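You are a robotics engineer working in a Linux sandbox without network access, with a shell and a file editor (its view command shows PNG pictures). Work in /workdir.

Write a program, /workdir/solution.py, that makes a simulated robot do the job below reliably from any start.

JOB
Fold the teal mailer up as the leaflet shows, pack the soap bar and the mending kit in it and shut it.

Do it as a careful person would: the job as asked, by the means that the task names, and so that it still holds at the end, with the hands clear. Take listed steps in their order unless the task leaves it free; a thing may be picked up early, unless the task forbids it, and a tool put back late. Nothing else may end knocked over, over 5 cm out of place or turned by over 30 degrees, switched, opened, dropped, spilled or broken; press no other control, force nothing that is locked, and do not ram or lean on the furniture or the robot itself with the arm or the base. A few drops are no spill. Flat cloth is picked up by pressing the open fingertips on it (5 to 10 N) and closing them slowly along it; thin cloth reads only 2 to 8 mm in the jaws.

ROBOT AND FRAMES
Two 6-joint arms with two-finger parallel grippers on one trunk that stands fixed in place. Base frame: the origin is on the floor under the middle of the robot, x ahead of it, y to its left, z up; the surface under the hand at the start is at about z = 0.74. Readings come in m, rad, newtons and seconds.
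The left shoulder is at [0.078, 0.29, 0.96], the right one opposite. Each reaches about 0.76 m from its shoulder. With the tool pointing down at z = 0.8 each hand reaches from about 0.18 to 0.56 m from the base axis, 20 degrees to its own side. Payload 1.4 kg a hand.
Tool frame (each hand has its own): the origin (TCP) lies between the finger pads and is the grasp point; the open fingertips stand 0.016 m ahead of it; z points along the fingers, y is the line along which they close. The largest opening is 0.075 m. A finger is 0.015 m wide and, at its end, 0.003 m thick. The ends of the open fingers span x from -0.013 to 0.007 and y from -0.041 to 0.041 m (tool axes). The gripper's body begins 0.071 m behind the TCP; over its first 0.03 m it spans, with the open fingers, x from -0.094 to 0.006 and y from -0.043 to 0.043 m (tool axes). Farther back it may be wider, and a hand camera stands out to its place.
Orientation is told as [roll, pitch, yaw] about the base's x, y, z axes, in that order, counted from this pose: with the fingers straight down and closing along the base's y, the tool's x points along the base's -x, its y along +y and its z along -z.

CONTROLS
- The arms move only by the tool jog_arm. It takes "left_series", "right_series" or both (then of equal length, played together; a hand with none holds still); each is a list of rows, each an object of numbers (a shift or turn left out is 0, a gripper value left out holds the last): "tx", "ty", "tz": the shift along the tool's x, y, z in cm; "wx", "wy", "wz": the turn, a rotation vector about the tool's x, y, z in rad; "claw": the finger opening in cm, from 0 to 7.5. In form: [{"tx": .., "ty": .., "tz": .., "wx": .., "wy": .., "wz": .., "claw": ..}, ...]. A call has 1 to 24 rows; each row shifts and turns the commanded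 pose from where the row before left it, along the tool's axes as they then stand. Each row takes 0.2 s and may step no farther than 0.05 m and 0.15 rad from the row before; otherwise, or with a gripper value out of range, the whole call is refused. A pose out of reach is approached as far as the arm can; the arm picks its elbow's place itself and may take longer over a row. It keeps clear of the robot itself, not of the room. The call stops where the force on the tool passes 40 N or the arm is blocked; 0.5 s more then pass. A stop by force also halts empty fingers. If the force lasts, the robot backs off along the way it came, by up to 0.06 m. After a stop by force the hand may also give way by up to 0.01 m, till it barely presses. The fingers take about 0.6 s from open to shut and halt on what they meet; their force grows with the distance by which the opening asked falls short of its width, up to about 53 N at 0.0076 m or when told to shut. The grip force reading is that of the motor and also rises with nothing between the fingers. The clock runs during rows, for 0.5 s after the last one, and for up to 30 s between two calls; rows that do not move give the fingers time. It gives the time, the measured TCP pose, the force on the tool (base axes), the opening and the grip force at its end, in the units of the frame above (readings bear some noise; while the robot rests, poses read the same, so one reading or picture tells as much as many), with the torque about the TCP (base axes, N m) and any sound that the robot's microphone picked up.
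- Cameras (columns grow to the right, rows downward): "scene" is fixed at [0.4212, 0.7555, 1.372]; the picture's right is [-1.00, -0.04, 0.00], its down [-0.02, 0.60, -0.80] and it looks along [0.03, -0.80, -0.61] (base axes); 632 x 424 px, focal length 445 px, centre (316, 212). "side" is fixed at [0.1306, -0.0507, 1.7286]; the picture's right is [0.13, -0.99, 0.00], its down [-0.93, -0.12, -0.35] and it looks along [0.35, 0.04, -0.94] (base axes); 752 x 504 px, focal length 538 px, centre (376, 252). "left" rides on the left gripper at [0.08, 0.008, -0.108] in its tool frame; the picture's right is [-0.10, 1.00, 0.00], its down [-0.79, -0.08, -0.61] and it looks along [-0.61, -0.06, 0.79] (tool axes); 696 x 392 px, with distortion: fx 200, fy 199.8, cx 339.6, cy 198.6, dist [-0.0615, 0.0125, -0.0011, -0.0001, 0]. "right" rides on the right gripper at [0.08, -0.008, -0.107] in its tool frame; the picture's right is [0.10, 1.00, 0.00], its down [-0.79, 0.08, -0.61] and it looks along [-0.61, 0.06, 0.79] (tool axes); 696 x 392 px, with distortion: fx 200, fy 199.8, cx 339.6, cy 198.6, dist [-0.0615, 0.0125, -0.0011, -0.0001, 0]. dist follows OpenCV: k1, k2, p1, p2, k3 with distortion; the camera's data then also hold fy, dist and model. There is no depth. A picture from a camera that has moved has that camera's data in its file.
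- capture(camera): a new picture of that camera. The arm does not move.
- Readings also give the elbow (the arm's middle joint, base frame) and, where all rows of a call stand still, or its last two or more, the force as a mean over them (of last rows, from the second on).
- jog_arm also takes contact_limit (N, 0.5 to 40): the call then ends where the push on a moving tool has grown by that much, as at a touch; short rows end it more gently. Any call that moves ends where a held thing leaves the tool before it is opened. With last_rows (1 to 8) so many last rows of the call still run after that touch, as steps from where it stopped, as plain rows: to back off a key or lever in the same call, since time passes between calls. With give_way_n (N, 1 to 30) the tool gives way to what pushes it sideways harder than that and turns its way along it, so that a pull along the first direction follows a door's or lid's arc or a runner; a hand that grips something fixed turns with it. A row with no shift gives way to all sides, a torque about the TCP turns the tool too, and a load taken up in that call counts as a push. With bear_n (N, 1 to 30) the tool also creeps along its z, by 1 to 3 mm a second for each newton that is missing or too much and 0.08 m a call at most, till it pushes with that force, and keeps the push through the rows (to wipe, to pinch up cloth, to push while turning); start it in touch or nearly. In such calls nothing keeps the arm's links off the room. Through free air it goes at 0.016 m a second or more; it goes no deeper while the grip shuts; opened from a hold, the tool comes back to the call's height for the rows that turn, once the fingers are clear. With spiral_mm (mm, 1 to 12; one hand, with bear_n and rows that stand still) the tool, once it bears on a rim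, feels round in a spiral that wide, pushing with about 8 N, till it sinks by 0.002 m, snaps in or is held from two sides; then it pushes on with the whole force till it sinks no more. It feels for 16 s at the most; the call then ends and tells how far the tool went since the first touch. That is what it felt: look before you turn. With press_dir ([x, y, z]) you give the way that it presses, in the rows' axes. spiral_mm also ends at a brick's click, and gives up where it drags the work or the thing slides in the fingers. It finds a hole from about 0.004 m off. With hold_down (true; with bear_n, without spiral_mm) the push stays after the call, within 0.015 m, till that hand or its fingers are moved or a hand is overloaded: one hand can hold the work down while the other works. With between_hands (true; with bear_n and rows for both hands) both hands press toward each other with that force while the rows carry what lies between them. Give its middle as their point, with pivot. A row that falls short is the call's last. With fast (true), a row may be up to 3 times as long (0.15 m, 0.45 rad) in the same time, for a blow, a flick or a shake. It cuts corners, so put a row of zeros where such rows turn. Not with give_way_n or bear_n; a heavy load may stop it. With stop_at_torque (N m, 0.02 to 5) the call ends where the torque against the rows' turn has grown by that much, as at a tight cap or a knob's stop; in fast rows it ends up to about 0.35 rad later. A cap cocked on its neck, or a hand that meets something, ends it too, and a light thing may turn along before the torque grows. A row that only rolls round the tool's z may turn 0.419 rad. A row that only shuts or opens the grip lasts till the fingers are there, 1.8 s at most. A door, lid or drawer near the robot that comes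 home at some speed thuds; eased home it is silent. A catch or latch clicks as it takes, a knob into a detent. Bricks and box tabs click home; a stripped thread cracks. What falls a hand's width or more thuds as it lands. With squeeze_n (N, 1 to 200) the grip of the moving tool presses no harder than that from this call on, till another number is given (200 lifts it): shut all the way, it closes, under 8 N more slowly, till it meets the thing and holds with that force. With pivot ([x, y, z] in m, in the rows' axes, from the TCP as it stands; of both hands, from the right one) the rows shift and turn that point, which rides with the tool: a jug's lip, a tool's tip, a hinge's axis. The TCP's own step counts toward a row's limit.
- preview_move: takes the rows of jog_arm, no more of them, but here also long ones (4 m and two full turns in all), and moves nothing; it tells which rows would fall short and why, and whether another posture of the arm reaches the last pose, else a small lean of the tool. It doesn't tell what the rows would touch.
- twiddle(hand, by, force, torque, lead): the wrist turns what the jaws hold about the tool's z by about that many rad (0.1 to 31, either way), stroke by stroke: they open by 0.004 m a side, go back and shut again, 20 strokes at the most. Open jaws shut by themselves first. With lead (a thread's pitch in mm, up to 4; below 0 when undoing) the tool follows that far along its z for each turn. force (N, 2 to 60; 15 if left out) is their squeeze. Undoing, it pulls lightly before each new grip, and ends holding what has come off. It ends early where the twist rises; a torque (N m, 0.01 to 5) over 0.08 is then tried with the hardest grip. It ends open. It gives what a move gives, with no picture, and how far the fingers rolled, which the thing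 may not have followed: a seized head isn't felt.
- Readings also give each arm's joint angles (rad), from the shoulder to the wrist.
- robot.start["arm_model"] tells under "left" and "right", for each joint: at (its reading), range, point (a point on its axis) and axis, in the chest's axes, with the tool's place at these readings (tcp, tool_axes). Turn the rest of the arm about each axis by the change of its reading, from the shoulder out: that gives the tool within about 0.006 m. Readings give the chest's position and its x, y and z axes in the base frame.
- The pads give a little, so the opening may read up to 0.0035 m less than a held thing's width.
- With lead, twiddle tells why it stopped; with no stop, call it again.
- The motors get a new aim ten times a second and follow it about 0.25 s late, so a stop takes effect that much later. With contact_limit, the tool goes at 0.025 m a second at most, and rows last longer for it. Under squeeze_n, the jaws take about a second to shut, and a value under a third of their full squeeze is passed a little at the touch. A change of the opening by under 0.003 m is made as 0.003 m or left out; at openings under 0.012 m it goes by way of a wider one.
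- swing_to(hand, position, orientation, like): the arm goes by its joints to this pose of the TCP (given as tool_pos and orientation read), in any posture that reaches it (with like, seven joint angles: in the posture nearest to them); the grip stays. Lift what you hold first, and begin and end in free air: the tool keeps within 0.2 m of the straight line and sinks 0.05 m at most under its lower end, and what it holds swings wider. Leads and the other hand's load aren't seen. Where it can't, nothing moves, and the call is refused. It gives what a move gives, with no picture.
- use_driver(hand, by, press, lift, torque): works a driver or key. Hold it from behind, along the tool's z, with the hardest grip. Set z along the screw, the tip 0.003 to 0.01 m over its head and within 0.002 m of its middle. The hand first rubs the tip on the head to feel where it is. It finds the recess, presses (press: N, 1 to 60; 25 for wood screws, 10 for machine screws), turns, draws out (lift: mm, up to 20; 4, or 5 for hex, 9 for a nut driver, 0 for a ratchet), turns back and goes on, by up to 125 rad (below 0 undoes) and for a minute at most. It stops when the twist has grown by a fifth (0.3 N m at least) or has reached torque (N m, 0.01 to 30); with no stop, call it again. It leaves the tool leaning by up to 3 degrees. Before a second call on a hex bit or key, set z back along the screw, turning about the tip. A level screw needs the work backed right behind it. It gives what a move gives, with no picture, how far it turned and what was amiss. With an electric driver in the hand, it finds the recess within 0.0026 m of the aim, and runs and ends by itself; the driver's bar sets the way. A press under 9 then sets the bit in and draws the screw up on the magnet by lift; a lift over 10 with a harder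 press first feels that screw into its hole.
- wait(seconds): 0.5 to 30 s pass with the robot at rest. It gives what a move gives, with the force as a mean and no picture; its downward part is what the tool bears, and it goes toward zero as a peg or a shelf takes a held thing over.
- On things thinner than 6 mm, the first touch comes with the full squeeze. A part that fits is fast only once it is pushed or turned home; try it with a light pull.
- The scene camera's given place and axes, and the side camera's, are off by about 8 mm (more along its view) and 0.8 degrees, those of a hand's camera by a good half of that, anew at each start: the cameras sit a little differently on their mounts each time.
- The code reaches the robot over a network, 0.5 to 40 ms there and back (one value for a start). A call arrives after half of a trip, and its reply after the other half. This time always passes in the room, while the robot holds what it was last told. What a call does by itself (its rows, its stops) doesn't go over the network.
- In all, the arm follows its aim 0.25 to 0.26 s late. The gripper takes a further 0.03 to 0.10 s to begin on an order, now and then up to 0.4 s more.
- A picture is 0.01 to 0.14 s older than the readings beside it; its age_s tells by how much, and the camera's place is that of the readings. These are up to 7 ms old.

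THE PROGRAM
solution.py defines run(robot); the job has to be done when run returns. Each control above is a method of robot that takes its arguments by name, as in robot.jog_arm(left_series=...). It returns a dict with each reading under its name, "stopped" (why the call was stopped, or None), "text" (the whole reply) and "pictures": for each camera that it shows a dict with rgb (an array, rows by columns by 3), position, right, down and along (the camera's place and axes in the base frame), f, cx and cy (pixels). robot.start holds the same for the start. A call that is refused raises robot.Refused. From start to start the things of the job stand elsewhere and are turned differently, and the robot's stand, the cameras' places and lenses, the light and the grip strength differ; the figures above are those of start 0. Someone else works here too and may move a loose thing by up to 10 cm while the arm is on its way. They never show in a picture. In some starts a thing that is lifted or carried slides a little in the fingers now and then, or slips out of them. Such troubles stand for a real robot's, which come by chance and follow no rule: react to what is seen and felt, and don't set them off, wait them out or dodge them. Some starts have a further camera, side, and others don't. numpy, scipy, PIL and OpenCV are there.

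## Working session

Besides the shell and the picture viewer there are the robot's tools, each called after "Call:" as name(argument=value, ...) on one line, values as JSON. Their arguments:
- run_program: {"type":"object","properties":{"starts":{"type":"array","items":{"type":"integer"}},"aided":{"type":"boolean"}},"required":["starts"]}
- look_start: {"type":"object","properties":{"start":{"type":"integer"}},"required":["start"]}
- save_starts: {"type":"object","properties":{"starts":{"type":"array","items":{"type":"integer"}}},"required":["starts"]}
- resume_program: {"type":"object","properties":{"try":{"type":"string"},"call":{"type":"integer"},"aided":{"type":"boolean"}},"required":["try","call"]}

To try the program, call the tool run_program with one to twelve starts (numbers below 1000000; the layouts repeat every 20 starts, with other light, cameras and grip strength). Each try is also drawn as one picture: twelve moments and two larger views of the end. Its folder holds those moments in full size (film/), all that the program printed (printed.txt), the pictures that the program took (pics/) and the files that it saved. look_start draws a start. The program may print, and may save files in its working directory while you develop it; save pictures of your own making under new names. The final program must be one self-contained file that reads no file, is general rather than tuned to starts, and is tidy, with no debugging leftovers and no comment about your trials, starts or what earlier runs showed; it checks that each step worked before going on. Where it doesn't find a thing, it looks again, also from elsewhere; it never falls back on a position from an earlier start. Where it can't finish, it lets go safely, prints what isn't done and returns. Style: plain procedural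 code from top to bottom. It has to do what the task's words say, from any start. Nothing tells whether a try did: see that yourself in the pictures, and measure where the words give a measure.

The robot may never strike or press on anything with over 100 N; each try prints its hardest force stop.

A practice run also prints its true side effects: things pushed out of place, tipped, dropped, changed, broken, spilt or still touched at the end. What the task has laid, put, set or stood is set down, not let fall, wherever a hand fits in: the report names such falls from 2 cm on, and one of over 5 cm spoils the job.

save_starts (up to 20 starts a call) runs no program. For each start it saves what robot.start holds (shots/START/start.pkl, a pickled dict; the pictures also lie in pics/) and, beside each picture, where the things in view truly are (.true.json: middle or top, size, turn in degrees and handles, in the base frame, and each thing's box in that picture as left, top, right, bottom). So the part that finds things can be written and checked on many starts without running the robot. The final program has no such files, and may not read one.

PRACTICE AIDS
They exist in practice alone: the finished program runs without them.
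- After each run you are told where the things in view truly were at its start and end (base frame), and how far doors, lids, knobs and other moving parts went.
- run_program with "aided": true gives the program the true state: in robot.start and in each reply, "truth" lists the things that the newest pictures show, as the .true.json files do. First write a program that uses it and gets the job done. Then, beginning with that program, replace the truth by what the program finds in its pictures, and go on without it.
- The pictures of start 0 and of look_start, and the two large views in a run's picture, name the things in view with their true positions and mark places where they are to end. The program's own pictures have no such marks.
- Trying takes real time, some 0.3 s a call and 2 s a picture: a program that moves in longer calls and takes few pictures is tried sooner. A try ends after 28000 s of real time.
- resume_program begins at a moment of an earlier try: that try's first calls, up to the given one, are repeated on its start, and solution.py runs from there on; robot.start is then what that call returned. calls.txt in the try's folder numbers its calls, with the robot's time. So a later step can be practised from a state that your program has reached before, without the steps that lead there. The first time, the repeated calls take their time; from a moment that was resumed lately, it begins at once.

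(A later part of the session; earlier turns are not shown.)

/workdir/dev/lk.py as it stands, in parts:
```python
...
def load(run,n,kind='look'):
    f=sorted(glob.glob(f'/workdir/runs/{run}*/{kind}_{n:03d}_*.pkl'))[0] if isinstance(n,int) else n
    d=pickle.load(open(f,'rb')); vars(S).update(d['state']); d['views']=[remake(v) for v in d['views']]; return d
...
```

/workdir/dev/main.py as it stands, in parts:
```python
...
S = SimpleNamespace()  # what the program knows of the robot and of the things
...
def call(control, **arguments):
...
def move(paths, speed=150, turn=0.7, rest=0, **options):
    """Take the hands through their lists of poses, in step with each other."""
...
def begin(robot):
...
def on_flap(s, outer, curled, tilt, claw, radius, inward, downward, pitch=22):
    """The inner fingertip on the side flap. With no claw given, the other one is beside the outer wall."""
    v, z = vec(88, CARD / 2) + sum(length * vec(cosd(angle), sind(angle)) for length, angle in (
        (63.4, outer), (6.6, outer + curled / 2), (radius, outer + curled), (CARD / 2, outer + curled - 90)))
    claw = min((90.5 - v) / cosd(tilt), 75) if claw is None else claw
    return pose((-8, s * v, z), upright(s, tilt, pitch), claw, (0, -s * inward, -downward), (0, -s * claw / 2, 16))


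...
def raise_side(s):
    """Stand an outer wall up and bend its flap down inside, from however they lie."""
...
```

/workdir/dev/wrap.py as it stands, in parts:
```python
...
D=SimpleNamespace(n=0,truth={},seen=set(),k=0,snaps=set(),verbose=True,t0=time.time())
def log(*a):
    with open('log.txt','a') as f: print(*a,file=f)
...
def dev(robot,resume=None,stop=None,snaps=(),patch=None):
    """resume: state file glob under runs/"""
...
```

```bash
cd /workdir; ls shots | head -30; python - <<'E'
import json,glob
f=sorted(glob.glob('shots/0/pics/*.true.json')+glob.glob('shots/0/*.true.json'))
print(f)
for x in f[:1]:
    for t in json.load(open(x)) if isinstance(json.load(open(x)),list) else json.load(open(x)).get('things',[]): print(t)
E
sed -n 110,135p dev/st.py; sed -n 205,245p dev/st.py
```

```text
0
1
10
11
12
13
14
15
16
17
18
19
2
3
4
5
6
7
8
9
['shots/0/pics/000_left.true.json', 'shots/0/pics/000_right.true.json', 'shots/0/pics/000_scene.true.json', 'shots/0/pics/000_side.true.json']
{'name': 'teal mailer', 'centre': [0.369, -0.019, 0.741], 'size': [0.176, 0.108, 0.003], 'yaw': -100.0, 'tilt': 0, 'foot_top_z': [0.74, 0.743], 'box': [204, 123, 309, 182]}
{'name': 'soap bar', 'centre': [0.449, 0.33, 0.749], 'size': [0.085, 0.05, 0.019], 'yaw': 41.0, 'tilt': 0, 'foot_top_z': [0.74, 0.759], 'box': [422, 151, 468, 195]}
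{'name': 'teal mailer inside', 'top': [0.373, -0.02, 0.743], 'size': [0.132, 0.081], 'yaw': -100.0}
{'name': 'mending kit', 'centre': [0.491, -0.334, 0.749], 'size': [0.078, 0.048, 0.018], 'yaw': -180.0, 'tilt': 0, 'foot_top_z': [0.74, 0.758], 'box': [137, 203, 179, 232]}
{'name': 'teal mailer right outer wall', 'centre': [0.347, -0.137, 0.741], 'moves': 'turns', 'axis': [-0.98, 0.18, 0.0], 'pivot': [0.353, -0.106, 0.741], 'now': -0.0, 'shut_open': [90.0, 0.0], 'box': [168, 122, 224, 179]}
{'name': 'teal mailer right front ear', 'centre': [0.266, -0.111, 0.741], 'handles': [[0.267, -0.129, 0.741]], 'moves': 'turns', 'axis': [-0.98, 0.18, 0.0], 'pivot': [0.269, -0.087, 0.741], 'now': -0.0, 'shut_open': [90.0, 0.0], 'box': [165, 87, 207, 125]}
{'name': 'teal mailer right wall top', 'centre': [0.341, -0.171, 0.741], 'moves': 'turns', 'axis': [-0.98, 0.18, 0.0], 'pivot': [0.341, -0.168, 0.741], 'now': 0.0, 'shut_open': [90.0, 0.0], 'box': [165, 125, 193, 176]}
{'name': 'teal mailer right inner wall', 'centre': [0.335, -0.205, 0.741], 'handles': [[0.33, -0.228, 0.741]], 'moves': 'turns', 'axis': [-0.98, 0.18, 0.0], 'pivot': [0.34, -0.175, 0.741], 'now': 0.0, 'shut_open': [90.0, 0.0], 'box': [134, 125, 191, 176]}
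{'name': 'teal mailer left front ear', 'centre': [0.306, 0.103, 0.741], 'handles': [[0.313, 0.12, 0.741]], 'moves': 'turns', 'axis': [0.98, -0.18, 0.0], 'pivot': [0.299, 0.08, 0.741], 'now': -0.0, 'shut_open': [90.0, 0.0], 'box': [301, 91, 334, 129]}
{'name': 'teal mailer right back ear', 'centre': [0.432, -0.141, 0.741], 'handles': [[0.425, -0.159, 0.741]], 'moves': 'turns', 'axis': [-0.98, 0.18, 0.0], 'pivot': [0.438, -0.118, 0.741], 'now': 0.0, 'shut_open': [90.0, 0.0], 'box': [202, 178, 233, 200]}
{'name': 'teal mailer front wall', 'centre': [0.285, -0.004, 0.741], 'moves': 'turns', 'axis': [0.18, 0.98, 0.0], 'pivot': [0.316, -0.009, 0.741], 'now': 0.0, 'shut_open': [90.0, 0.0], 'box': [191, 83, 305, 132]}
{'name': 'teal mailer left wall top', 'centre': [0.397, 0.133, 0.741], 'moves': 'turns', 'axis': [0.98, -0.18, 0.0], 'pivot': [0.396, 0.13, 0.741], 'now': 0.0, 'shut_open': [90.0, 0.0], 'box': [340, 133, 346, 183]}
{'name': 'teal mailer left outer wall', 'centre': [0.391, 0.099, 0.741], 'moves': 'turns', 'axis': [0.98, -0.18, 0.0], 'pivot': [0.385, 0.068, 0.741], 'now': -0.0, 'shut_open': [90.0, 0.0], 'box': [305, 128, 343, 184]}
{'name': 'teal mailer left inner wall', 'centre': [0.403, 0.167, 0.741], 'handles': [[0.407, 0.19, 0.741]], 'moves': 'turns', 'axis': [0.98, -0.18, 0.0], 'pivot': [0.398, 0.136, 0.741], 'now': 0.0, 'shut_open': [90.0, 0.0], 'box': [342, 134, 382, 183]}
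{'name': 'teal mailer back wall', 'centre': [0.453, -0.035, 0.741], 'moves': 'turns', 'axis': [-0.18, -0.98, 0.0], 'pivot': [0.422, -0.029, 0.741], 'now': -0.0, 'shut_open': [90.0, 0.0], 'box': [224, 177, 309, 205]}
{'name': 'teal mailer right lid wing', 'centre': [0.518, -0.148, 0.741], 'handles': [[0.524, -0.173, 0.741]], 'moves': 'turns', 'axis': [-0.98, 0.18, 0.0], 'pivot': [0.52, -0.125, 0.741], 'now': 0.0, 'shut_open': [90.0, 0.0], 'box': [220, 202, 246, 229]}
        one(s,[E(b,k=0.5*max(b-80,0)/70) for b in range(135,50,-15)],v=30,tag='ease')
        one(s,shift(E(50,k=0),[0,s*30,50]),quiet=True)
def earpt(dl,b=76,l=38,h=52): return np.array([54+h*sd(dl)-l*sd(b)*cd(dl),85+l*cd(b),1.5+h*cd(dl)+l*sd(b)*sd(dl)])
def vpress(s,dl,F=0,dz=0,b=76):
    p=earpt(dl,b); return W([0,s*p[1],p[2]+dz],lean(s,12,90,-90),min(2*p[0]-3,75),Z(F),(-1.5,0,16))
def roll(s,o,Tt,tilt,w=None,d=42,F=(0,0),p=22,u=-8):
    a=o+Tt; q=np.array([88+63.4*cd(o)+6.6*cd(o+Tt/2)+d*cd(a)+1.5*sd(a),1.5+63.4*sd(o)+6.6*sd(o+Tt/2)+d*sd(a)-1.5*cd(a)])
    if w is None: w=min((90.5-q[0])/cd(tilt),75)
    return W([u,s*q[0],q[1]],T(s,tilt,p),w,(0,-s*F[0],-F[1]),(0,-s*w/2,16))
ROLL=[(15,25,55,0,50,(0,-1),8),(40,25,55,0,48,(1,-1),10),(65,30,55,40,45,(1.5,0),14),(90,40,55,65,42,(2,0),18),(92,65,50,None,42,(2,1)),(92,90,38,None,42,(2.5,1.5)),(90,115,27,None,42,(3,1.5)),(90,140,16,None,42,(3,1.5)),(90,160,8,None,42,(3,1)),(90,176,3,None,42,(3,1))]
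def repush():
    press(1,(0,30),lean(1,25,90,-90),18,90)
    def fp(al):
        n=np.array([sd(al),0,cd(al)]); e=np.array([-cd(al),0,sd(al)])
        return W(np.array([-54,-30,1.5])+50*e-5*n,lean(-1,40,25,-90),0,n*max(al-60,0)/12)
    go(right=[shift(fp(35),[-10,0,60]),fp(35)],quiet=True); go(right=[fp(a) for a in(55,75,95)],v=60,tag='F'); go(right=[fp(75),fp(55),shift(fp(55),[-20,-30,50])],v=40,tag='F')
    def bp(al,v=-55):
        n=np.array([-sd(al),0,cd(al)]); e=np.array([cd(al),0,sd(al)])
        return W(np.array([54,v,1.5])+60*e-8*n,T(-1,62,0),0,n*max(al-60,0)/15)
    go(right=[W([-20,-190,100],T(-1,50,5),0),W([115,-170,60],T(-1,55,5),0),bp(35,-140),bp(35)],quiet=True); go(right=[bp(a) for a in(55,75,95)],v=60,tag='B'); go(right=[bp(75),bp(55),bp(55,-160)],v=40,tag='B')
    go(right=W([0,-180,120],lean(-1,25,90,-50),69),quiet=True); unpress(1,90); snap('scene'); sync()
def vhold(s,dl):
    one(s,[vpress(s,dl,0,50),vpress(s,dl,0,8)],quiet=True); snap('scene',H[s<0])
    one(s,[vpress(s,dl),vpress(s,dl,5)],v=30,w=0.3,tag='touch')
    one(s,[vpress(s,dl*.66,7),vpress(s,dl*.33,10),vpress(s,0,13)],v=10,w=0.3,hold=1,tag='draw'); snap('scene')
def side(s):
        def E(b,**k):
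            e=earpose(s,sg,b,dl,h=h,t=0,r=r,**k); F=e[3][:3]; return W(at(e),R,0,F)
        one(s,[W([sg*112,s*150,70],R,0),W([sg*112,s*118,h],R,0)],quiet=True)
        one(s,[E(-30,k=0)]+[E(b) for b in(0,25,50,75,100,120,135,150)],v=60,w=0.3,tag='ear')
        if sg>0:
            one(s,[E(160,k=0.8)],v=60,w=0.3,tag='ear'); one(s,[E(168,k=1.1)],v=60,w=0.3,tag='ear'); snap('scene')
        one(s,[E(b,k=0.5*max(b-80,0)/70) for b in range(150,50,-15)],v=30,tag='ease')
        one(s,shift(E(50,k=0),[0,s*30,50]),quiet=True)
def side(s):
    R=T(s,55,8)
    one(s,[W([-8,s*230,80],R,0),W([-8,s*238,20],R,0)],quiet=True)
    one(s,[W([-8,s*232,6],R,0),W([-8,s*208,6],R,0)],v=40,w=0.3,tag='under')
    for i in(0,4): one(s,[roll(s,*r) for r in ROLL[i:i+4]],v=50,w=0.4,tag=f'r{i}')
    Q=lambda z,o,t,f=0:W([0,s*90,z],T(s,t,22),o,(0,s*f,0),(0,s*o/2,16))
    one(s,[Q(25,36,8),Q(9,38,3)],v=30,w=0.3,tag='deep')
    one(s,[Q(9,o,2) for o in(30,24,18,12)]+[Q(9,9,2)[:2]+(0,)],v=15,hold=3,tag='pinch')
    one(s,des(H[s<0])[:2]+(30,),hold=3,tag='open'); one(s,shift(des(H[s<0]),[0,0,90]),quiet=True)
BOX=dict(F=89,B=89,lid=-21,Lo=90,Lt=81,Li=99,Ro=90,Rt=81,Ri=99,Lfe=90,Lbe=90,Rfe=90,Rbe=90)
def lidf(la): return np.array([54,0,64.5]),np.array([-sd(la),0,cd(la)]),np.array([-cd(la),0,-sd(la)])
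def wingpose(s,b,la=-15,r=40,o=0,k=0.5,az=70,a=62,off=3,ho=None):
    O,e,n=lidf(la); out=np.array([0,s,0]); d=cd(b)*out+sd(b)*n; m=-sd(b)*out+cd(b)*n
    return W(O+a*e+77*out+r*d-off*m,Ry(-(la if ho is None else ho))@lean(s,az,90,-90),o,k*crease(max(b,0),95)/r*m,(0,-s*o/2,16))
def tuckpose(s,la,ta,o=0,az=55,r=28,v=40,F=(0,0,0),back=0):
    O,e,n=lidf(la); e2=lidf(la+ta)[1]; R=Ry(-(la+ta))@lean(s,az,90,-90)
    return W(O+105*e+r*e2+[0,s*v,0]-back*R[:,2],R,o,F)
def closepose(s,la,ta,o=0,p=20,r=42,v=20,F=(0,0,0)):
    O,e,n=lidf(la); _,e2,n2=lidf(la+ta)
    return W(O+105*e+r*e2-2*n2+[0,s*v,0],lean(s,p,0,-90),o,F,(0,-s*o/2,16))
def slide(x0,y0=0,yaw=0,N=4):
    Q=lambda s,z,f=0:W([0,s*83,z],lean(s,20,90,-90),50,Z(f),(-3,0,16))
    both(lambda s:Q(s,90),quiet=True); both(lambda s:[Q(s,67),Q(s,67,N)],v=40,tag='touch')
    M=Rz(g.x[2]); d=M.T@[x0-g.x[0],y0-g.x[1],0]; a=yaw-g.x[2]
    def mv(s,z,f,t,mu=0):
        p=Q(s,z); R=Rz(a*t); return W(R@at(p)+d*t,R@p[1],50,np.array(Z(f))+unit(d)*f*mu)
    both(lambda s:[mv(s,67,N,t,0.5) for t in(0,1)],v=40,tag='slide'); both(lambda s:[mv(s,67,0,1),mv(s,110,0,1)],v=60,quiet=True)
    snap('scene',show=False); sync(); log(g.x[:3])
def pack(s):
    t=g.truth['soap bar' if s>0 else 'mending kit']; c=Rz(g.x[2]).T@(np.array(t['centre'])*1000-[g.x[0],g.x[1],740]); w=t['size'][1]*1000
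    a=(t['yaw']-g.x[2]+90)%180-90; R=Rz(a)@T(s,0,22); p=np.array([c[0],c[1],4])
    one(s,[W([-30,s*230,120],T(s,0,22),75),W(p+[0,0,90],R,75),W(p+[0,0,30],R,75)],quiet=True)
    one(s,W(p,R,75),v=50,tag='down'); one(s,W(p,R,0),hold=2,tag='grip',squeeze_n=30)
```

```bash
cd /workdir/runs; for r in 084_start10 084_start12; do echo "#### $r"; awk '/== rolling the/{f=1} /== (turn|pack|slid)/{f=0} f' $r/log.txt | grep "raise_side\|roll_side:118\|press_wall\|heard\|== " | cut -c1-150 | head -60; done; grep -l "click" */printed.txt */log.txt 2>/dev/null | head -40
```

```text
#### 084_start10
== rolling the left side call 183 t=320 real=715 clicks=0
#199 raise_side:1158 L-10,209,9 e-2,1,-2 F0,0,0 |  | -1,-1,1,-1
#200 raise_side:1159 L-11,73,85 e-3,-2,2 F1,-2,-1 o64.8 | Lo=90 Lt=28 Li=11 Lfe=90 | -1,-1,1,-1
#201 raise_side:1160 L-7,69,21 e1,0,-1 F0,-3,-5 o43.6 | Lt=98 Li=42 | -1,-1,1,-1
#202 ! roll_side:1180 stopped in row 9 (left hand): the held thing left the tool; the commanded pose is now the measured one
#203 roll_side:1180 L-6,85,14 e-4,1,3 F1,-1,-5 o11.0 | Lt=70 Li=108 | -1,-1,1,-1
#204 roll_side:1182 L-5,87,14 e-3,2,3 F1,-1,-5 o8.7 |  | -1,-1,1,-1
#205 roll_side:1183 L-10,86,4 e-8,3,-6 F0,0,-5 o12.6 |  | -1,-1,1,-1
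#206 roll_side:1184 L-5,78,7 e-3,3,-4 F0,0,2 o29.7 |  | -1,-1,1,-1
#207 roll_side:1185 L-2,78,99 e0,2,-2 F-1,0,1 o29.7 |  | -1,-1,1,-1
#208 press_wall_top:1197 L1,88,77 e1,1,0 F0,0,1 o49.5 |  | -1,-1,1,-1
#209 press_wall_top:1200 L-1,89,65 e-1,2,-1 F0,0,-5 o49.5 |  | -1,-1,1,-1
#210 press_wall_top:1200 L-1,90,64 e-1,3,-2 F0,0,-10 o49.5 |  | -1,-1,1,-1
#211 press_wall_top:1200 L-2,91,62 e-2,4,-3 F0,0,-15 o49.5 |  | -1,-1,1,-1
== seating the left tabs call 220 t=398 real=899 clicks=0
#221 press_wall_top:1197 L0,88,78 e0,2,0 F0,0,0 o49.5 |  | -1,-1,1,0
#222 press_wall_top:1200 L-3,90,64 e-3,3,-1 F0,0,-5 o49.4 |  | -1,-1,1,0
#223 press_wall_top:1200 L-3,90,63 e-3,4,-2 F0,0,-9 o49.5 |  | -1,-1,1,0
#224 press_wall_top:1200 L-3,91,62 e-3,4,-3 F0,0,-15 o49.5 |  | -1,-1,1,0
== rolling the right side call 246 t=458 real=1019 clicks=0
== rolling the right side call 282 t=520 real=1139 clicks=0
#294 raise_side:1158 R-10,-211,7 e-3,-3,-3 F1,2,0 |  | -1,1,1,0
#295 raise_side:1159 R-11,-74,83 e-3,1,1 F1,3,-1 o65.2 | Ro=90 Rt=20 Ri=20 Rfe=90 | -1,1,1,0
#296 raise_side:1160 R-8,-66,22 e0,2,0 F0,2,-3 o44.2 | Rt=90 Ri=50 | -1,1,1,0
#297 ! roll_side:1180 stopped in row 10 (right hand): the held thing left the tool; the commanded pose is now the measured one
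#298 roll_side:1180 R-7,-84,12 e-5,0,1 F1,0,-3 o11.6 | Rt=70 Ri=108 | -1,1,1,0
#299 roll_side:1182 R-7,-85,11 e-5,1,1 F1,0,-3 o8.8 | Ri=112 | -1,1,1,0
#300 roll_side:1183 R-9,-83,5 e-7,0,-6 F0,-1,-4 o12.9 | Ri=108 | -1,1,1,0
#301 roll_side:1184 R-2,-75,8 e0,0,-3 F0,0,1 o29.9 |  | -1,1,1,0
#302 roll_side:1185 R-2,-78,100 e0,-3,-1 F0,0,0 o29.9 |  | -1,1,1,0
#303 press_wall_top:1197 R1,-89,76 e1,-2,-2 F0,0,1 o49.0 |  | -1,1,1,0
#304 press_wall_top:1200 R-1,-91,64 e-1,-4,-2 F0,0,-5 o48.8 |  | -1,1,1,0
#305 press_wall_top:1200 R-1,-91,62 e-2,-4,-3 F-1,0,-9 o48.8 |  | -1,1,1,0
#306 press_wall_top:1200 R-1,-92,61 e-1,-5,-5 F-1,1,-15 o48.8 |  | -1,1,1,0
== rolling the right side call 315 t=586 real=1280 clicks=0
#322 raise_side:1148 R-10,-102,60 e-4,0,-3 F0,0,0 |  | -1,-2,1,0
#323 raise_side:1149 R-6,-68,78 e0,-1,-1 F0,4,-1 | Ro=90 Rfe=91 | -1,-2,1,0
#324 raise_side:1150 R-20,-69,9 e-12,0,-17 F-1,-1,1 o44.1 | Ro=87 Rt=62 Ri=86 | -1,-2,1,0
#325 ! roll_side:1180 stopped in row 9 (right hand): the held thing left the tool; the commanded pose is now the measured one
#326 roll_side:1180 R-19,-87,5 e-17,-3,-5 F2,0,-2 o11.3 | Ro=90 Rt=70 Ri=109 | -1,-2,1,0
#327 roll_side:1182 R-19,-88,6 e-17,-2,-5 F2,0,-3 o8.6 | F=84 Rt=67 Ri=113 | -1,-2,1,0
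#328 roll_side:1183 R-16,-85,4 e-14,-2,-6 F2,0,-6 o12.6 | Rt=70 Ri=107 | -1,-2,1,0
#329 roll_side:1184 R-7,-80,8 e-5,-5,-3 F0,1,0 o29.6 |  | -1,-2,1,0
#330 roll_side:1185 R-1,-77,104 e1,-2,3 F0,1,-1 o29.6 |  | -1,-2,1,0
#331 press_wall_top:1197 R2,-88,79 e2,-1,1 F0,0,0 o50.2 |  | -1,-2,1,0
#332 press_wall_top:1200 R0,-89,66 e0,-2,0 F0,0,-5 o50.2 |  | -1,-2,1,0
#333 press_wall_top:1200 R0,-90,65 e0,-3,-1 F0,1,-10 o50.2 |  | -1,-2,1,0
#334 press_wall_top:1200 R-1,-90,63 e-1,-3,-2 F0,1,-16 o50.0 |  | -1,-2,1,0
== rolling the right side call 343 t=640 real=1393 clicks=0
#359 raise_side:1148 R-9,-101,62 e-3,0,-2 F0,-1,1 |  | -2,-2,1,-1
#360 raise_side:1149 R-7,-68,79 e-1,-1,0 F0,4,-1 | Ro=90 Rfe=91 Rbe=91 | -2,-2,1,-1
#361 raise_side:1150 R-19,-70,10 e-11,-1,-15 F-1,0,-1 o44.2 | Ro=87 Rt=61 Ri=87 | -2,-2,1,-1
#362 roll_side:1180 R-19,-86,5 e-17,-2,-5 F2,-1,-2 o11.7 | Ro=90 Rt=70 Ri=108 | -2,-2,1,-1
#363 roll_side:1182 R-18,-87,6 e-16,-2,-5 F2,0,-2 o8.7 |  | -2,-2,1,0
#364 roll_side:1183 R-15,-86,5 e-13,-3,-6 F1,0,-5 o12.6 |  | -2,-2,1,0
#365 roll_side:1184 R-3,-77,9 e-1,-1,-2 F0,0,0 o30.2 |  | -2,-2,1,0
#366 roll_side:1185 R-1,-77,99 e1,-2,-2 F0,0,1 o30.2 |  | -2,-2,1,0
#367 press_wall_top:1197 R2,-88,78 e2,-2,1 F0,0,0 o49.2 | Ro=55 Rt=48 Ri=66 Rfe=86 Rbe=88 | -2,-2,1,0
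#368 press_wall_top:1200 R1,-89,66 e1,-3,0 F0,1,-6 o49.1 | Ro=50 Rt=51 Ri=68 Rfe=83 | -2,-2,1,-1
#369 press_wall_top:1200 R1,-91,65 e1,-4,-1 F0,1,-10 o49.1 |  | -2,-2,1,-1
#### 084_start12
== rolling the left side call 213 t=382 real=809 clicks=0
#229 raise_side:1158 L-9,206,6 e-1,-2,-4 F0,1,1 |  | -14,-9,1,-2
#230 raise_side:1159 L-9,72,83 e-1,-2,1 F1,-2,-2 o65.5 | Lo=90 Lt=28 Li=12 Lfe=91 | -14,-9,1,-2
#231 raise_side:1160 L-5,68,22 e4,-1,0 F0,-3,-4 o43.9 | Lt=95 Li=44 | -14,-9,1,-2
#232 ! roll_side:1180 stopped in row 10 (left hand): the held thing left the tool; the commanded pose is now the measured one
#233 roll_side:1180 L-4,85,12 e-2,1,1 F1,0,-3 o11.4 | Lt=70 Li=108 Lw=20 | -13,-9,1,-2
#234 roll_side:1182 L-4,87,12 e-1,2,1 F1,-1,-3 o8.7 | Li=111 | -13,-9,1,-2
#235 roll_side:1183 L-5,84,11 e-2,1,0 F1,0,-7 o13.5 | Li=105 Lfe=89 | -13,-9,1,-2
#236 roll_side:1184 L-5,76,8 e-3,1,-3 F0,0,1 o30.4 |  | -13,-9,1,-2
#237 roll_side:1185 L0,76,101 e3,1,0 F0,0,0 o30.4 | Lo=51 Lt=52 Li=62 Lfe=86 | -13,-9,1,-2
#238 press_wall_top:1197 L-1,87,76 e-1,0,-1 F0,0,1 o50.3 |  | -13,-9,1,-2
#239 press_wall_top:1200 L-2,87,66 e-1,1,0 F0,0,-5 o50.3 | Lt=54 Li=65 Lbe=89 | -13,-9,1,-2
#240 press_wall_top:1200 L-2,89,65 e-2,2,-1 F0,0,-10 o50.3 | Lo=49 | -13,-9,1,-2
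#241 press_wall_top:1200 L-2,93,63 e-2,6,-3 F0,-1,-15 o50.3 | Lo=46 Lt=58 Li=62 Lbe=82 | -13,-9,1,-2
== rolling the left side call 250 t=461 real=967 clicks=0
#257 raise_side:1148 L-9,106,58 e-3,1,-1 F1,-1,-1 |  | -13,-9,1,-2
#258 raise_side:1149 L-8,67,79 e-2,0,0 F0,-3,0 | Lo=90 Lfe=92 Lbe=91 | -13,-9,1,-2
#259 raise_side:1150 L-20,70,11 e-12,1,-15 F0,0,-1 o44.1 | Lo=88 Lt=67 Li=82 Lfe=89 | -13,-9,1,-2
#260 ! roll_side:1180 stopped in row 9 (left hand): the held thing left the tool; the commanded pose is now the measured one
#261 roll_side:1180 L-20,87,5 e-18,3,-6 F2,0,-2 o10.6 | Lo=90 Lt=69 Li=109 | -13,-9,1,-2
#262 roll_side:1182 L-20,88,5 e-17,2,-5 F2,0,-2 o8.7 |  | -13,-9,1,-2
#263 roll_side:1183 L-19,87,4 e-17,3,-7 F2,0,-6 o12.7 |  | -13,-9,1,-2
#264 roll_side:1184 L-4,77,10 e-2,2,-1 F1,-1,-1 o29.6 |  | -12,-9,1,-2
#265 roll_side:1185 L-1,78,100 e1,3,-1 F0,0,1 o29.6 | Lo=52 Lt=49 Li=64 Lfe=86 Lbe=87 | -12,-9,1,-2
#266 press_wall_top:1197 L0,88,78 e0,1,0 F0,0,0 o50.5 |  | -12,-9,1,-2
#267 press_wall_top:1200 L1,89,66 e1,2,1 F0,-1,-6 o50.5 | Lt=53 | -12,-9,1,-2
#268 press_wall_top:1200 L0,91,65 e0,4,-1 F0,-1,-10 o50.5 | Lo=48 Lbe=82 | -12,-9,1,-2
#269 press_wall_top:1200 L-1,92,64 e-1,5,-2 F0,-1,-16 o50.5 | Lt=56 | -12,-9,1,-2
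== rolling the left side call 278 t=515 real=1076 clicks=0
#285 raise_side:1148 L-9,105,58 e-3,1,-2 F0,0,0 |  | -13,-9,1,-2
#286 raise_side:1149 L-8,67,77 e-2,0,-2 F0,-3,0 | B=82 Lo=90 Lfe=92 Lbe=91 | -13,-9,1,-2
#287 raise_side:1150 L-23,71,9 e-15,2,-16 F0,0,0 o43.5 | Lo=88 Lt=66 Li=85 Lfe=89 | -13,-9,1,-2
#288 ! roll_side:1180 stopped in row 9 (left hand): the held thing left the tool; the commanded pose is now the measured one
#289 roll_side:1180 L-21,86,5 e-19,2,-6 F2,0,-2 o11.0 | Lo=90 Lt=70 Li=109 | -13,-9,1,-2
#290 roll_side:1182 L-21,87,5 e-19,2,-5 F2,0,-3 o8.7 |  | -13,-9,1,-2
#291 roll_side:1183 L-16,87,4 e-14,4,-6 F1,0,-5 o12.7 |  | -13,-9,1,-2
#292 roll_side:1184 L-5,79,8 e-3,4,-3 F1,-1,0 o29.6 |  | -13,-9,1,-2
#293 roll_side:1185 L0,77,100 e2,2,-1 F-1,0,1 o29.6 |  | -13,-9,1,-2
#294 press_wall_top:1197 L0,88,77 e0,1,-1 F0,0,1 o50.5 |  | -13,-9,1,-2
#295 press_wall_top:1200 L0,89,65 e0,2,-1 F0,0,-5 o50.5 |  | -13,-9,1,-2
#296 press_wall_top:1200 L-1,90,64 e-1,3,-2 F0,0,-10 o50.5 |  | -13,-9,1,-2
#297 press_wall_top:1200 L-2,90,63 e-2,3,-3 F0,0,-15 o50.5 |  | -13,-9,1,-2
== rolling the left side call 306 t=569 real=1179 clicks=0
#322 raise_side:1148 L-9,101,62 e-2,0,-2 F0,0,0 |  | -14,-8,1,-1
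#323 raise_side:1149 L-9,68,78 e-3,1,-1 F0,-3,0 | Lo=90 Lfe=91 Lbe=91 | -14,-8,1,-1
#324 raise_side:1150 L-21,69,10 e-13,0,-15 F-1,0,0 o44.3 | Lo=87 Lt=64 Li=83 Lfe=89 | -14,-8,1,-1
#325 ! roll_side:1180 stopped in row 10 (left hand): the held thing left the tool; the commanded pose is now the measured one
#326 roll_side:1180 L-20,87,5 e-18,3,-6 F2,0,-2 o11.4 | Lo=90 Lt=70 Li=108 | -14,-8,1,-1
#327 roll_side:1182 L-20,88,5 e-18,3,-5 F2,0,-2 o8.7 |  | -14,-7,1,-1
#328 roll_side:1183 L-16,87,5 e-13,4,-6 F1,0,-6 o12.5 |  | -14,-7,1,-1
#329 roll_side:1184 L-7,80,9 e-5,5,-2 F1,-1,-1 o29.6 |  | -14,-7,1,-1
#330 roll_side:1185 L-1,76,101 e2,1,0 F0,0,0 o29.6 |  | -14,-7,1,-1
#331 press_wall_top:1197 L0,88,78 e0,1,0 F0,0,0 o48.5 |  | -14,-7,1,-1
#332 press_wall_top:1200 L-1,88,66 e0,1,0 F0,0,-6 o48.3 |  | -14,-7,1,-1
#333 press_wall_top:1200 L-1,88,65 e-1,1,-1 F0,0,-10 o48.3 |  | -14,-7,1,-1
#334 press_wall_top:1200 L-2,89,63 e-2,3,-2 F0,0,-15 o48.3 |  | -14,-7,1,-1
== rolling the left side call 343 t=644 real=1324 clicks=0
#355 raise_side:1148 L-8,100,62 e-2,0,-2 F0,1,1 |  | -14,-8,1,-1
#356 raise_side:1149 L-7,68,76 e-1,1,-3 F0,-2,0 | Lo=90 Lfe=91 Lbe=91 | -14,-8,1,-1
#357 raise_side:1150 L-21,70,10 e-13,1,-15 F-1,0,0 o44.3 | Lo=87 Lt=64 Li=84 | -14,-8,1,-1
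062_start0/log.txt
065_start0/log.txt
080_start0/log.txt
082_start0/log.txt
083_start0/log.txt
083_start1/log.txt
083_start2/log.txt
083_start3/log.txt
084_start1/log.txt
084_start10/log.txt
084_start12/log.txt
084_start15/log.txt
084_start17/log.txt
084_start2/log.txt
084_start3/log.txt
084_start5/log.txt
```

```bash
cd /workdir/runs; for r in 062_start0 065_start0; do echo "### $r"; grep -n -B9 -A6 "click" $r/log.txt | cut -c1-260 | head -60; done; ls 062_start0 065_start0 | head -60
```

```text
### 062_start0
1-#134 deep R0,-68,18 e0,3,6 F1,0,-3 o38.0 | F=87 B=88 Lt=12 Lfe=86 Lbe=93 Ro=90 Rt=99 Ri=49 Rfe=90 Rbe=90 Rw=-1 B+lid~66 | b 0,0,1 y-1 t0
2-#135 snap right  F=87 B=88 Lt=12 Lfe=86 Lbe=93 Ro=90 Rt=99 Ri=49 Rfe=90 Rbe=90 Rw=-1 B+lid~66 | b 0,0,1 y-1 t0
3-#136 o30 R2,-74,15 e2,1,4 F0,0,-1 o31.1 | F=87 B=88 Lt=12 Lfe=86 Lbe=93 Ro=90 Rt=99 Ri=59 Rfe=90 Rbe=90 Rw=-1 B+lid~66 | b 0,0,1 y-1 t0
4-0.5
5-#137 o24 R2,-76,16 e2,2,5 F0,0,-1 o25.8 | F=87 B=88 Lt=12 Lfe=86 Lbe=93 Ro=89 Rt=98 Ri=63 Rfe=89 Rbe=89 Rw=-1 B+lid~66 | b 0,0,1 y-1 t0
6-8.6
7:#138 o18 R1,-82,16 e1,-1,5 F0,0,-1 o17.7 | F=87 B=87 Lt=12 Lfe=86 Lbe=93 Ro=90 Rt=80 Ri=99 Rfe=89 Rbe=90 Rw=-1 B+lid~66 | b 0,0,1 y-1 t0 heard: click, click stopped in row 3 (right hand): the held thing left the tool; the commanded pose is now the measured o
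8-#139 o18 R1,-82,16 e1,-1,5 F0,0,-1 o17.7 | F=88 B=88 Lt=12 Lfe=86 Lbe=93 Ro=90 Rt=80 Ri=99 Rfe=90 Rbe=90 Rw=-1 B+lid~66 | b 0,0,1 y-1 t0
9-0.0
10-#140 o12 R2,-83,15 e2,1,4 F0,0,-1 o12.0 | F=88 B=88 Lt=12 Lfe=86 Lbe=93 Ro=90 Rt=80 Ri=99 Rfe=90 Rbe=90 Rw=-1 B+lid~66 | b 0,0,1 y-1 t0
11-0.4
12-#141 o0 R2,-84,15 e2,2,4 F0,0,-1 o8.7 | F=88 B=88 Lt=12 Lfe=86 Lbe=93 Ro=90 Rt=81 Ri=99 Rfe=90 Rbe=90 Rw=-1 B+lid~66 | b 0,0,2 y-1 t0
13-52.8
### 065_start0
1:#171 touch L-1,87,66 e-1,1,0 F0,0,-4 o49.7 R-2,-88,64 e-2,-2,-2 F0,0,-4 o49.5 | Lo=90 Lt=81 Li=99 Lfe=90 Lbe=90 Lw=15 Ro=90 Rt=82 Ri=98 Rfe=90 Rbe=90 Rw=-1 F~89 B~89 B+lid~68 | b 1,0,1 y-1 t0 heard: click, click
2-#173 snap scene left  F=89 Lo=90 Lt=81 Li=99 Lfe=90 Lbe=90 Lw=15 Ro=90 Rt=82 Ri=98 Rfe=90 Rw=-1 B~89 B+lid~68 | b 1,0,1 y-1 t0
3-#174 f8 L-1,87,66 e-1,1,0 F0,0,-7 o49.7 R-2,-88,63 e-2,-2,-3 F0,0,-7 o49.2 | F=89 Lo=90 Lt=81 Li=99 Lfe=90 Lbe=90 Lw=15 Ro=90 Rt=82 Ri=98 Rfe=90 Rw=-1 B~89 B+lid~68 | b 1,0,1 y-1 t0
4-#175 f14 L-2,88,65 e-2,2,-1 F0,0,-13 o49.7 R-2,-89,62 e-2,-3,-4 F0,0,-12 o49.5 | F=89 Lo=90 Lt=81 Li=99 Lfe=90 Lbe=90 Lw=15 Ro=90 Rt=82 Ri=98 Rfe=90 Rw=-1 B~89 B+lid~68 | b 1,0,1 y-1 t0
5-#176 f20 L-3,88,63 e-3,3,-3 F0,0,-19 o49.7 R-4,-91,60 e-4,-5,-6 F0,0,-18 o49.5 | F=89 Lo=90 Lt=81 Li=99 Lfe=90 Lbe=90 Lw=15 Ro=90 Rt=82 Ri=98 Rfe=90 Rw=-1 B~89 B+lid~68 | b 1,0,1 y-1 t0
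6-#177 f26 L-6,90,58 e-6,4,-8 F-1,1,-23 o49.7 R-7,-92,55 e-7,-6,-11 F-1,-1,-22 o49.5 | F=89 Lo=90 Lt=81 Li=99 Lfe=90 Lbe=90 Lw=15 Ro=90 Rt=82 Ri=98 Rfe=90 Rw=-1 B~89 B+lid~68 | b 1,0,1 y-1 t0
7-#178 up L-1,87,100 e-1,1,1 F0,0,0 o49.7 R1,-87,100 e1,-1,1 F0,1,0 o49.5 | lid=-22 Lo=90 Lt=81 Li=98 Lfe=90 Lbe=90 Lw=15 Ro=90 Rt=82 Ri=98 Rfe=90 Rw=-1 F~89 B~89 B+lid~68 | b 0,-1,1 y0 t0
062_start0:
calls.txt
film
film.png
log.txt
pic_135.pkl
pic_142.pkl
pic_144.pkl
pic_145.pkl
pics
printed.txt
solution.py
state_134.pkl
state_135.pkl
state_136.pkl
state_137.pkl
state_139.pkl
state_140.pkl
state_141.pkl
state_142.pkl
state_143.pkl
state_145.pkl

065_start0:
calls.txt
film
film.png
log.txt
pic_172.pkl
pic_173.pkl
pic_179.pkl
pics
printed.txt
solution.py
state_170.pkl
state_171.pkl
state_173.pkl
state_174.pkl
state_175.pkl
state_176.pkl
state_177.pkl
state_178.pkl
state_179.pkl
```

```bash
cd /workdir; ls start0/pics v | head -60; ls 2>/dev/null; ls dev
```

```text
start0/pics:
000_left.json
000_left.png
000_right.json
000_right.png
000_scene.json
000_scene.png
000_side.json
000_side.png

v:
leaf.png
m0.png
m1.png
m2.png
rect.png
scenes0.png
scenes1.png
sides.png
t.png
top.png
dev
pics
runs
shots
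solution.py
start0
v
__pycache__
draw.py
dry.py
ed.py
fit.py
fric.py
fric2.py
fric3.py
geo.py
kin.py
l.sh
lay.py
lib.py
lk.py
main.py
mk.sh
p
r1.py
r10.py
r2.py
r3.py
r4.py
r5.py
r6.py
r7.py
r8.py
r9.py
reach.py
st.py
t1.py
t2.py
t3.py
top.py
util.py
wrap.py
```

```bash
cd /workdir; cat dev/lk.py; ls runs/084_start5/pics | head -80 | tr '\n' ' '; ls runs/084_start5/*.pkl | xargs -n1 basename | tr '\n' ' '
```

```text
"""reload saved looks"""
import sys, glob, pickle, numpy as np, cv2, main as M, draw
from main import *
np.set_printoptions(suppress=True,precision=1,linewidth=220)
def remake(v):
    S.reply=S.reply
    rj=M.read_joints; M.read_joints=lambda s:v.joints
    w=make_view(dict(rgb=v.rgb,f=v.f,cx=v.centre[0],cy=v.centre[1],position=v.given[0]/1000,right=v.given[1][:,0],down=v.given[1][:,1],along=v.given[1][:,2]),v.side)
    M.read_joints=rj; return w
def load(run,n,kind='look'):
    f=sorted(glob.glob(f'/workdir/runs/{run}*/{kind}_{n:03d}_*.pkl'))[0] if isinstance(n,int) else n
    d=pickle.load(open(f,'rb')); vars(S).update(d['state']); d['views']=[remake(v) for v in d['views']]; return d
def true_folds(d):
    f=d['folds'].copy()
    for k,v in d['tf'].items(): f[INDEX[k]]=v
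    return f
if __name__=='__main__':
    ims=[]
    for a in sys.argv[2:]:
        d=load(sys.argv[1],int(a.rstrip('t'))); f=fit_views(d['views'],d['start'],d['slack'],d['loose'])
        for v,cam in zip(d['views'],fitted_cameras(f)): ims.append((a,draw.overlay(v,cam,true_folds(d) if a.endswith('t') else f.folds,z=3)))
    draw.sheet(ims,cols=2,w=760,h=480)
000_left.json 000_left.png 000_right.json 000_right.png 000_scene.json 000_scene.png 000_side.json 000_side.png 001_left.json 001_left.png 002_right.json 002_right.png 003_scene.json 003_scene.png 004_side.json 004_side.png 006_left.json 006_left.png 007_right.json 007_right.png 010_left.json 010_left.png 011_right.json 011_right.png 014_left.json 014_left.png 015_right.json 015_right.png 017_left.json 017_left.png 018_right.json 018_right.png 023_left.json 023_left.png 024_right.json 024_right.png 026_left.json 026_left.png 029_left.json 029_left.png 041_left.json 041_left.png 042_right.json 042_right.png 045_left.json 045_left.png 046_right.json 046_right.png 053_left.json 053_left.png 054_right.json 054_right.png 057_left.json 057_left.png 058_right.json 058_right.png 065_left.json 065_left.png 066_right.json 066_right.png 068_left.json 068_left.png 069_right.json 069_right.png 075_left.json 075_left.png 076_right.json 076_right.png 078_left.json 078_left.png 079_right.json 079_right.png 087_left.json 087_left.png 088_right.json 088_right.png 092_right.json 092_right.png 106_left.json 106_left.png item_021_11.pkl item_021_12.pkl item_021_13.pkl item_021_14.pkl item_023_15.pkl item_025_16.pkl look_004_01.pkl look_016_02.pkl look_016_03.pkl look_016_04.pkl look_016_05.pkl look_021_06.pkl look_036_17.pkl look_039_22.pkl look_046_23.pkl look_049_28.pkl look_056_29.pkl look_059_34.pkl look_064_35.pkl look_067_40.pkl look_074_41.pkl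 look_077_46.pkl look_089_47.pkl look_099_48.pkl look_102_53.pkl look_109_54.pkl look_114_59.pkl look_127_60.pkl look_132_65.pkl look_142_66.pkl look_147_71.pkl look_160_72.pkl look_165_77.pkl look_175_78.pkl look_197_79.pkl look_205_84.pkl look_210_89.pkl look_223_90.pkl look_228_95.pkl look_239_96.pkl look_242_101.pkl look_249_102.pkl look_255_107.pkl look_266_108.pkl look_272_113.pkl look_294_114.pkl look_300_119.pkl look_322_120.pkl look_328_125.pkl look_350_126.pkl state_0.pkl state_109.pkl state_127.pkl state_142.pkl state_160.pkl state_197.pkl state_205.pkl state_21.pkl state_223.pkl state_239.pkl state_249.pkl state_266.pkl state_294.pkl state_322.pkl state_358.pkl state_36.pkl state_46.pkl state_56.pkl state_64.pkl state_74.pkl state_99.pkl 
```

```bash
cd /workdir; cat >> dev/wrap.py <<'E'
def exp(robot,resume,fn,snaps=()):
    """load a state and run fn instead of the job"""
    run0=M.run
    def r(robot):
        M.begin(robot)
        try: fn()
        except Trouble as w: log('TROUBLE',w)
    M.run=r
    try: dev(robot,resume,snaps=snaps)
    finally: M.run=run0
def pic(cam,tag=''):
    p=M.call('capture',camera=cam)['pictures'][cam]; cv2.imwrite(f'pic_{D.n:03d}{tag}.png',p['rgb'][:,:,::-1])
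E
cat > solution.py <<'E'
import sys; sys.path.insert(0,'/workdir/dev')
from wrap import *
import main as M
def run(robot):
    def fn():
        s=1
        M.raise_side(s)
        pic('right')
        def push(c,claw,out,dn,tilt=6,r=53):
            return on_flap(s,90,c,tilt,claw,r,-out,dn)
        M.move({s:[on_flap(s,90,150,10,None,53,1.5,4)]},speed=20,rest=1)
        M.move({s:[push(158,45,2,3)]},speed=20,rest=1)
        for c,o in ((162,4),(166,5),(170,6),(175,7),(180,7),(180,8),(180,9),(180,11),(180,13)):
            M.move({s:[push(c,45,o,3)]},speed=20,rest=1)
            if S.clicks: break
        pic('right'); pic('left')
        M.move({s:[push(180,45,6,3)]},speed=20,rest=1)
        M.move({s:[push(180,45,2,2)]},speed=20,rest=1)
        M.move({s:[push(170,45,0,0)]},speed=20,rest=1)
        pic('right')
    exp(robot,'084_start5/look_175_78.pkl',fn)
E
git -C /workdir status 2>/dev/null | head -1; cat runs/084_start5/solution.py; sed -n 170,180p runs/084_start5/calls.txt | cut -c1-150
```

```text
import sys; sys.path.insert(0,'/workdir/dev')
from wrap import dev
def run(robot): dev(robot)
170 308.6 s jog_arm
171 310.4 s jog_arm
172 312.3 s jog_arm
173 314.1 s jog_arm
174 317.8 s jog_arm
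175 317.8 s capture
176 319.7 s jog_arm
177 324.5 s jog_arm
178 327.4 s jog_arm
179 330.5 s jog_arm
180 332.2 s jog_arm
```

Call:
resume_program(try="runs/084_start5", call=175, aided=true)

```text
start 5: the program ran to its end; ended at 343 s after 21 calls; force stops 0; side effects: mailer is still touched; picture: runs/085_start5/film.png
truly, at the start (base frame, m): teal mailer middle [0.294, -0.078, 0.741], turned -84.0 degrees; soap bar middle [0.379, 0.27, 0.749], turned -45.0 degrees; teal mailer inside top [0.298, -0.077, 0.743], turned -84.0 degrees; mending kit middle [0.303, -0.382, 0.749], turned -108.0 degrees; teal mailer left outer wall middle [0.282, 0.042, 0.741], turned to -0.0 degrees (shut 90.0, open 0.0); teal mailer left wall top middle [0.278, 0.077, 0.741], turned to 0.0 degrees (shut 90.0, open 0.0); teal mailer left front ear middle [0.199, 0.022, 0.741], turned to -0.0 degrees (shut 90.0, open 0.0); teal mailer left inner wall middle [0.275, 0.111, 0.741], turned to 0.0 degrees (shut 90.0, open 0.0); teal mailer left back ear middle [0.367, 0.039, 0.741], turned to 0.0 degrees (shut 90.0, open 0.0); teal mailer front wall middle [0.209, -0.086, 0.741], turned to 0.0 degrees (shut 90.0, open 0.0); teal mailer back wall middle [0.379, -0.069, 0.741], turned to -0.0 degrees (shut 90.0, open 0.0); teal mailer right wall top middle [0.309, -0.232, 0.741], turned to 0.0 degrees (shut 90.0, open 0.0); teal mailer right inner wall middle [0.313, -0.266, 0.741], turned to 0.0 degrees (shut 90.0, open 0.0); teal mailer right outer wall middle [0.306, -0.197, 0.741], turned to -0.0 degrees (shut 90.0, open 0.0); teal mailer left lid wing middle [0.452, 0.039, 0.741], turned to 0.0 degrees (shut 90.0, open 0.0); teal mailer right front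 ear middle [0.221, -0.194, 0.741], turned to -0.0 degrees (shut 90.0, open 0.0)
truly, at the end (base frame, m): teal mailer middle [0.429, 0.004, 0.741], turned -92.0 degrees; soap bar middle [0.381, 0.345, 0.749], turned 2.0 degrees; teal mailer inside top [0.433, 0.004, 0.743], turned -92.0 degrees; mending kit middle [0.303, -0.382, 0.749], turned -108.0 degrees; teal mailer left outer wall middle [0.431, 0.092, 0.773], turned to 89.4 degrees (shut 90.0, open 0.0); teal mailer left inner wall middle [0.431, 0.082, 0.776], turned to 101.5 degrees (shut 90.0, open 0.0); teal mailer left front ear middle [0.399, 0.09, 0.773], turned to 89.4 degrees (shut 90.0, open 0.0); teal mailer left wall top middle [0.431, 0.089, 0.806], turned to 72.0 degrees (shut 90.0, open 0.0); teal mailer left back ear middle [0.463, 0.088, 0.773], turned to 89.4 degrees (shut 90.0, open 0.0); teal mailer back wall middle [0.485, 0.002, 0.773], turned to 86.0 degrees (shut 90.0, open 0.0); teal mailer right outer wall middle [0.425, -0.116, 0.742], turned to 0.1 degrees (shut 90.0, open 0.0); teal mailer front wall middle [0.373, 0.005, 0.773], turned to 86.8 degrees (shut 90.0, open 0.0); teal mailer right back ear middle [0.497, -0.102, 0.77], turned to -38.6 degrees (shut 90.0, open 0.0); teal mailer right front ear middle [0.355, -0.098, 0.771], turned to -38.8 degrees (shut 90.0, open 0.0); teal mailer left lid wing middle [0.504, 0.1, 0.856], turned to 20.9 degrees (shut 90.0, open 0.0); teal mailer lid middle [0.508, 0.001, 0.852], turned to -20.1 degrees (shut 90.0, open 0.0)
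truly, parts that move: teal mailer left outer wall turns from 90 (shut) to 0 (open) degrees: -0 at the start, -0.2 to 90.4 on the way, 89.4 at the end; teal mailer left wall top turns from 90 (shut) to 0 (open) degrees: 0 at the start, 0 to 98.4 on the way, 72 at the end; teal mailer left front ear turns from 90 (shut) to 0 (open) degrees: -0 at the start, -78.4 to 167.7 on the way, 89.4 at the end; teal mailer left inner wall turns from 90 (shut) to 0 (open) degrees: 0 at the start, 0 to 101.5 on the way, 101.5 at the end; teal mailer left back ear turns from 90 (shut) to 0 (open) degrees: 0 at the start, -77.7 to 172 on the way, 89.4 at the end; teal mailer front wall turns from 90 (shut) to 0 (open) degrees: 0 at the start, 0 to 161.6 on the way, 86.8 at the end; teal mailer back wall turns from 90 (shut) to 0 (open) degrees: -0 at the start, -2.8 to 161.4 on the way, 86 at the end; teal mailer right wall top turns from 90 (shut) to 0 (open) degrees: 0 at the start, 0 to 25.5 on the way, 10.8 at the end
```

```bash
cd /workdir/runs; cut -c1-170 085*/log.txt
```

```text
#176 raise_side:1158 L-10,209,11 e-2,1,0 F0,0,0 | F=87 B=86 lid=-20 Lo=4 Lt=15 Li=3 Lbe=91 Rt=11 Rfe=-39 Rbe=-39 | -1,5,1,1
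#177 raise_side:1159 L-12,72,87 e-4,-3,5 F0,-2,-1 o65.1 | Lo=90 Lt=29 Li=9 Lfe=90 Lw=22 | -1,5,1,1
#178 raise_side:1160 L-10,69,21 e-2,0,-1 F0,-3,-5 o43.5 | Lt=98 Li=42 | -1,5,1,1
#180  L-12,71,14 e-4,-1,-5 F0,-1,-2 o37.3 | Li=53 | -1,5,1,1
#181  L-12,86,9 e-4,4,-6 F-1,3,0 o45.6 | Li=62 | -1,5,1,1
#182  L-12,88,9 e-4,2,-5 F0,4,-1 o45.9 |  | -1,5,1,1
#183  L-12,89,8 e-4,0,-4 F-1,6,-1 o45.9 |  | -1,5,1,1
#184  L-11,90,8 e-3,-3,-3 F-1,8,-1 o45.9 | Li=64 | -1,5,1,1
#185  L-12,93,8 e-4,-5,-2 F-1,9,-1 o46.2 | Lt=92 Li=72 | 0,5,1,1
#186  L-12,97,7 e-4,-6,-2 F-1,9,-1 o46.2 | Lt=84 Li=83 | 0,5,1,1
#187  L-12,100,7 e-4,-2,-3 F-1,9,-1 o46.2 | Lt=78 Li=92 | 0,5,1,1
#188  L-12,102,7 e-4,-1,-2 F-1,10,-1 o46.2 | Lt=76 Li=96 | 0,5,1,1
#189  L-12,104,7 e-4,2,-2 F-1,12,-2 o46.2 | Lt=73 Li=99 | 0,5,1,1
#190  L-12,105,7 e-4,3,-3 F-1,13,-2 o46.4 |  | 0,6,1,1
#193  L-12,102,7 e-4,0,-2 F-1,7,-2 o45.9 | Li=101 | 0,6,1,1
#194  L-11,101,8 e-3,-2,-1 F-1,3,-1 o45.6 |  | 0,6,1,1
#195  L-8,92,13 e0,-1,2 F1,0,-1 o45.4 |  | 0,6,1,1
== end call 196 t=343 real=59 clicks=0
```

```bash
cd /workdir/runs/085_start5; ls pic_*; python - <<'E'
import cv2,glob,numpy as np
fs=sorted(glob.glob('pic_*.png'))
ims=[cv2.resize(cv2.imread(f)[40:392,130:560],None,fx=1.8,fy=1.8,interpolation=cv2.INTER_CUBIC) for f in fs]
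cv2.imwrite('/workdir/v/t.png',np.vstack([np.hstack(ims[:2]),np.hstack(ims[2:4])]))
E
```

```text
pic_179.png
pic_191.png
pic_192.png
pic_196.png
```

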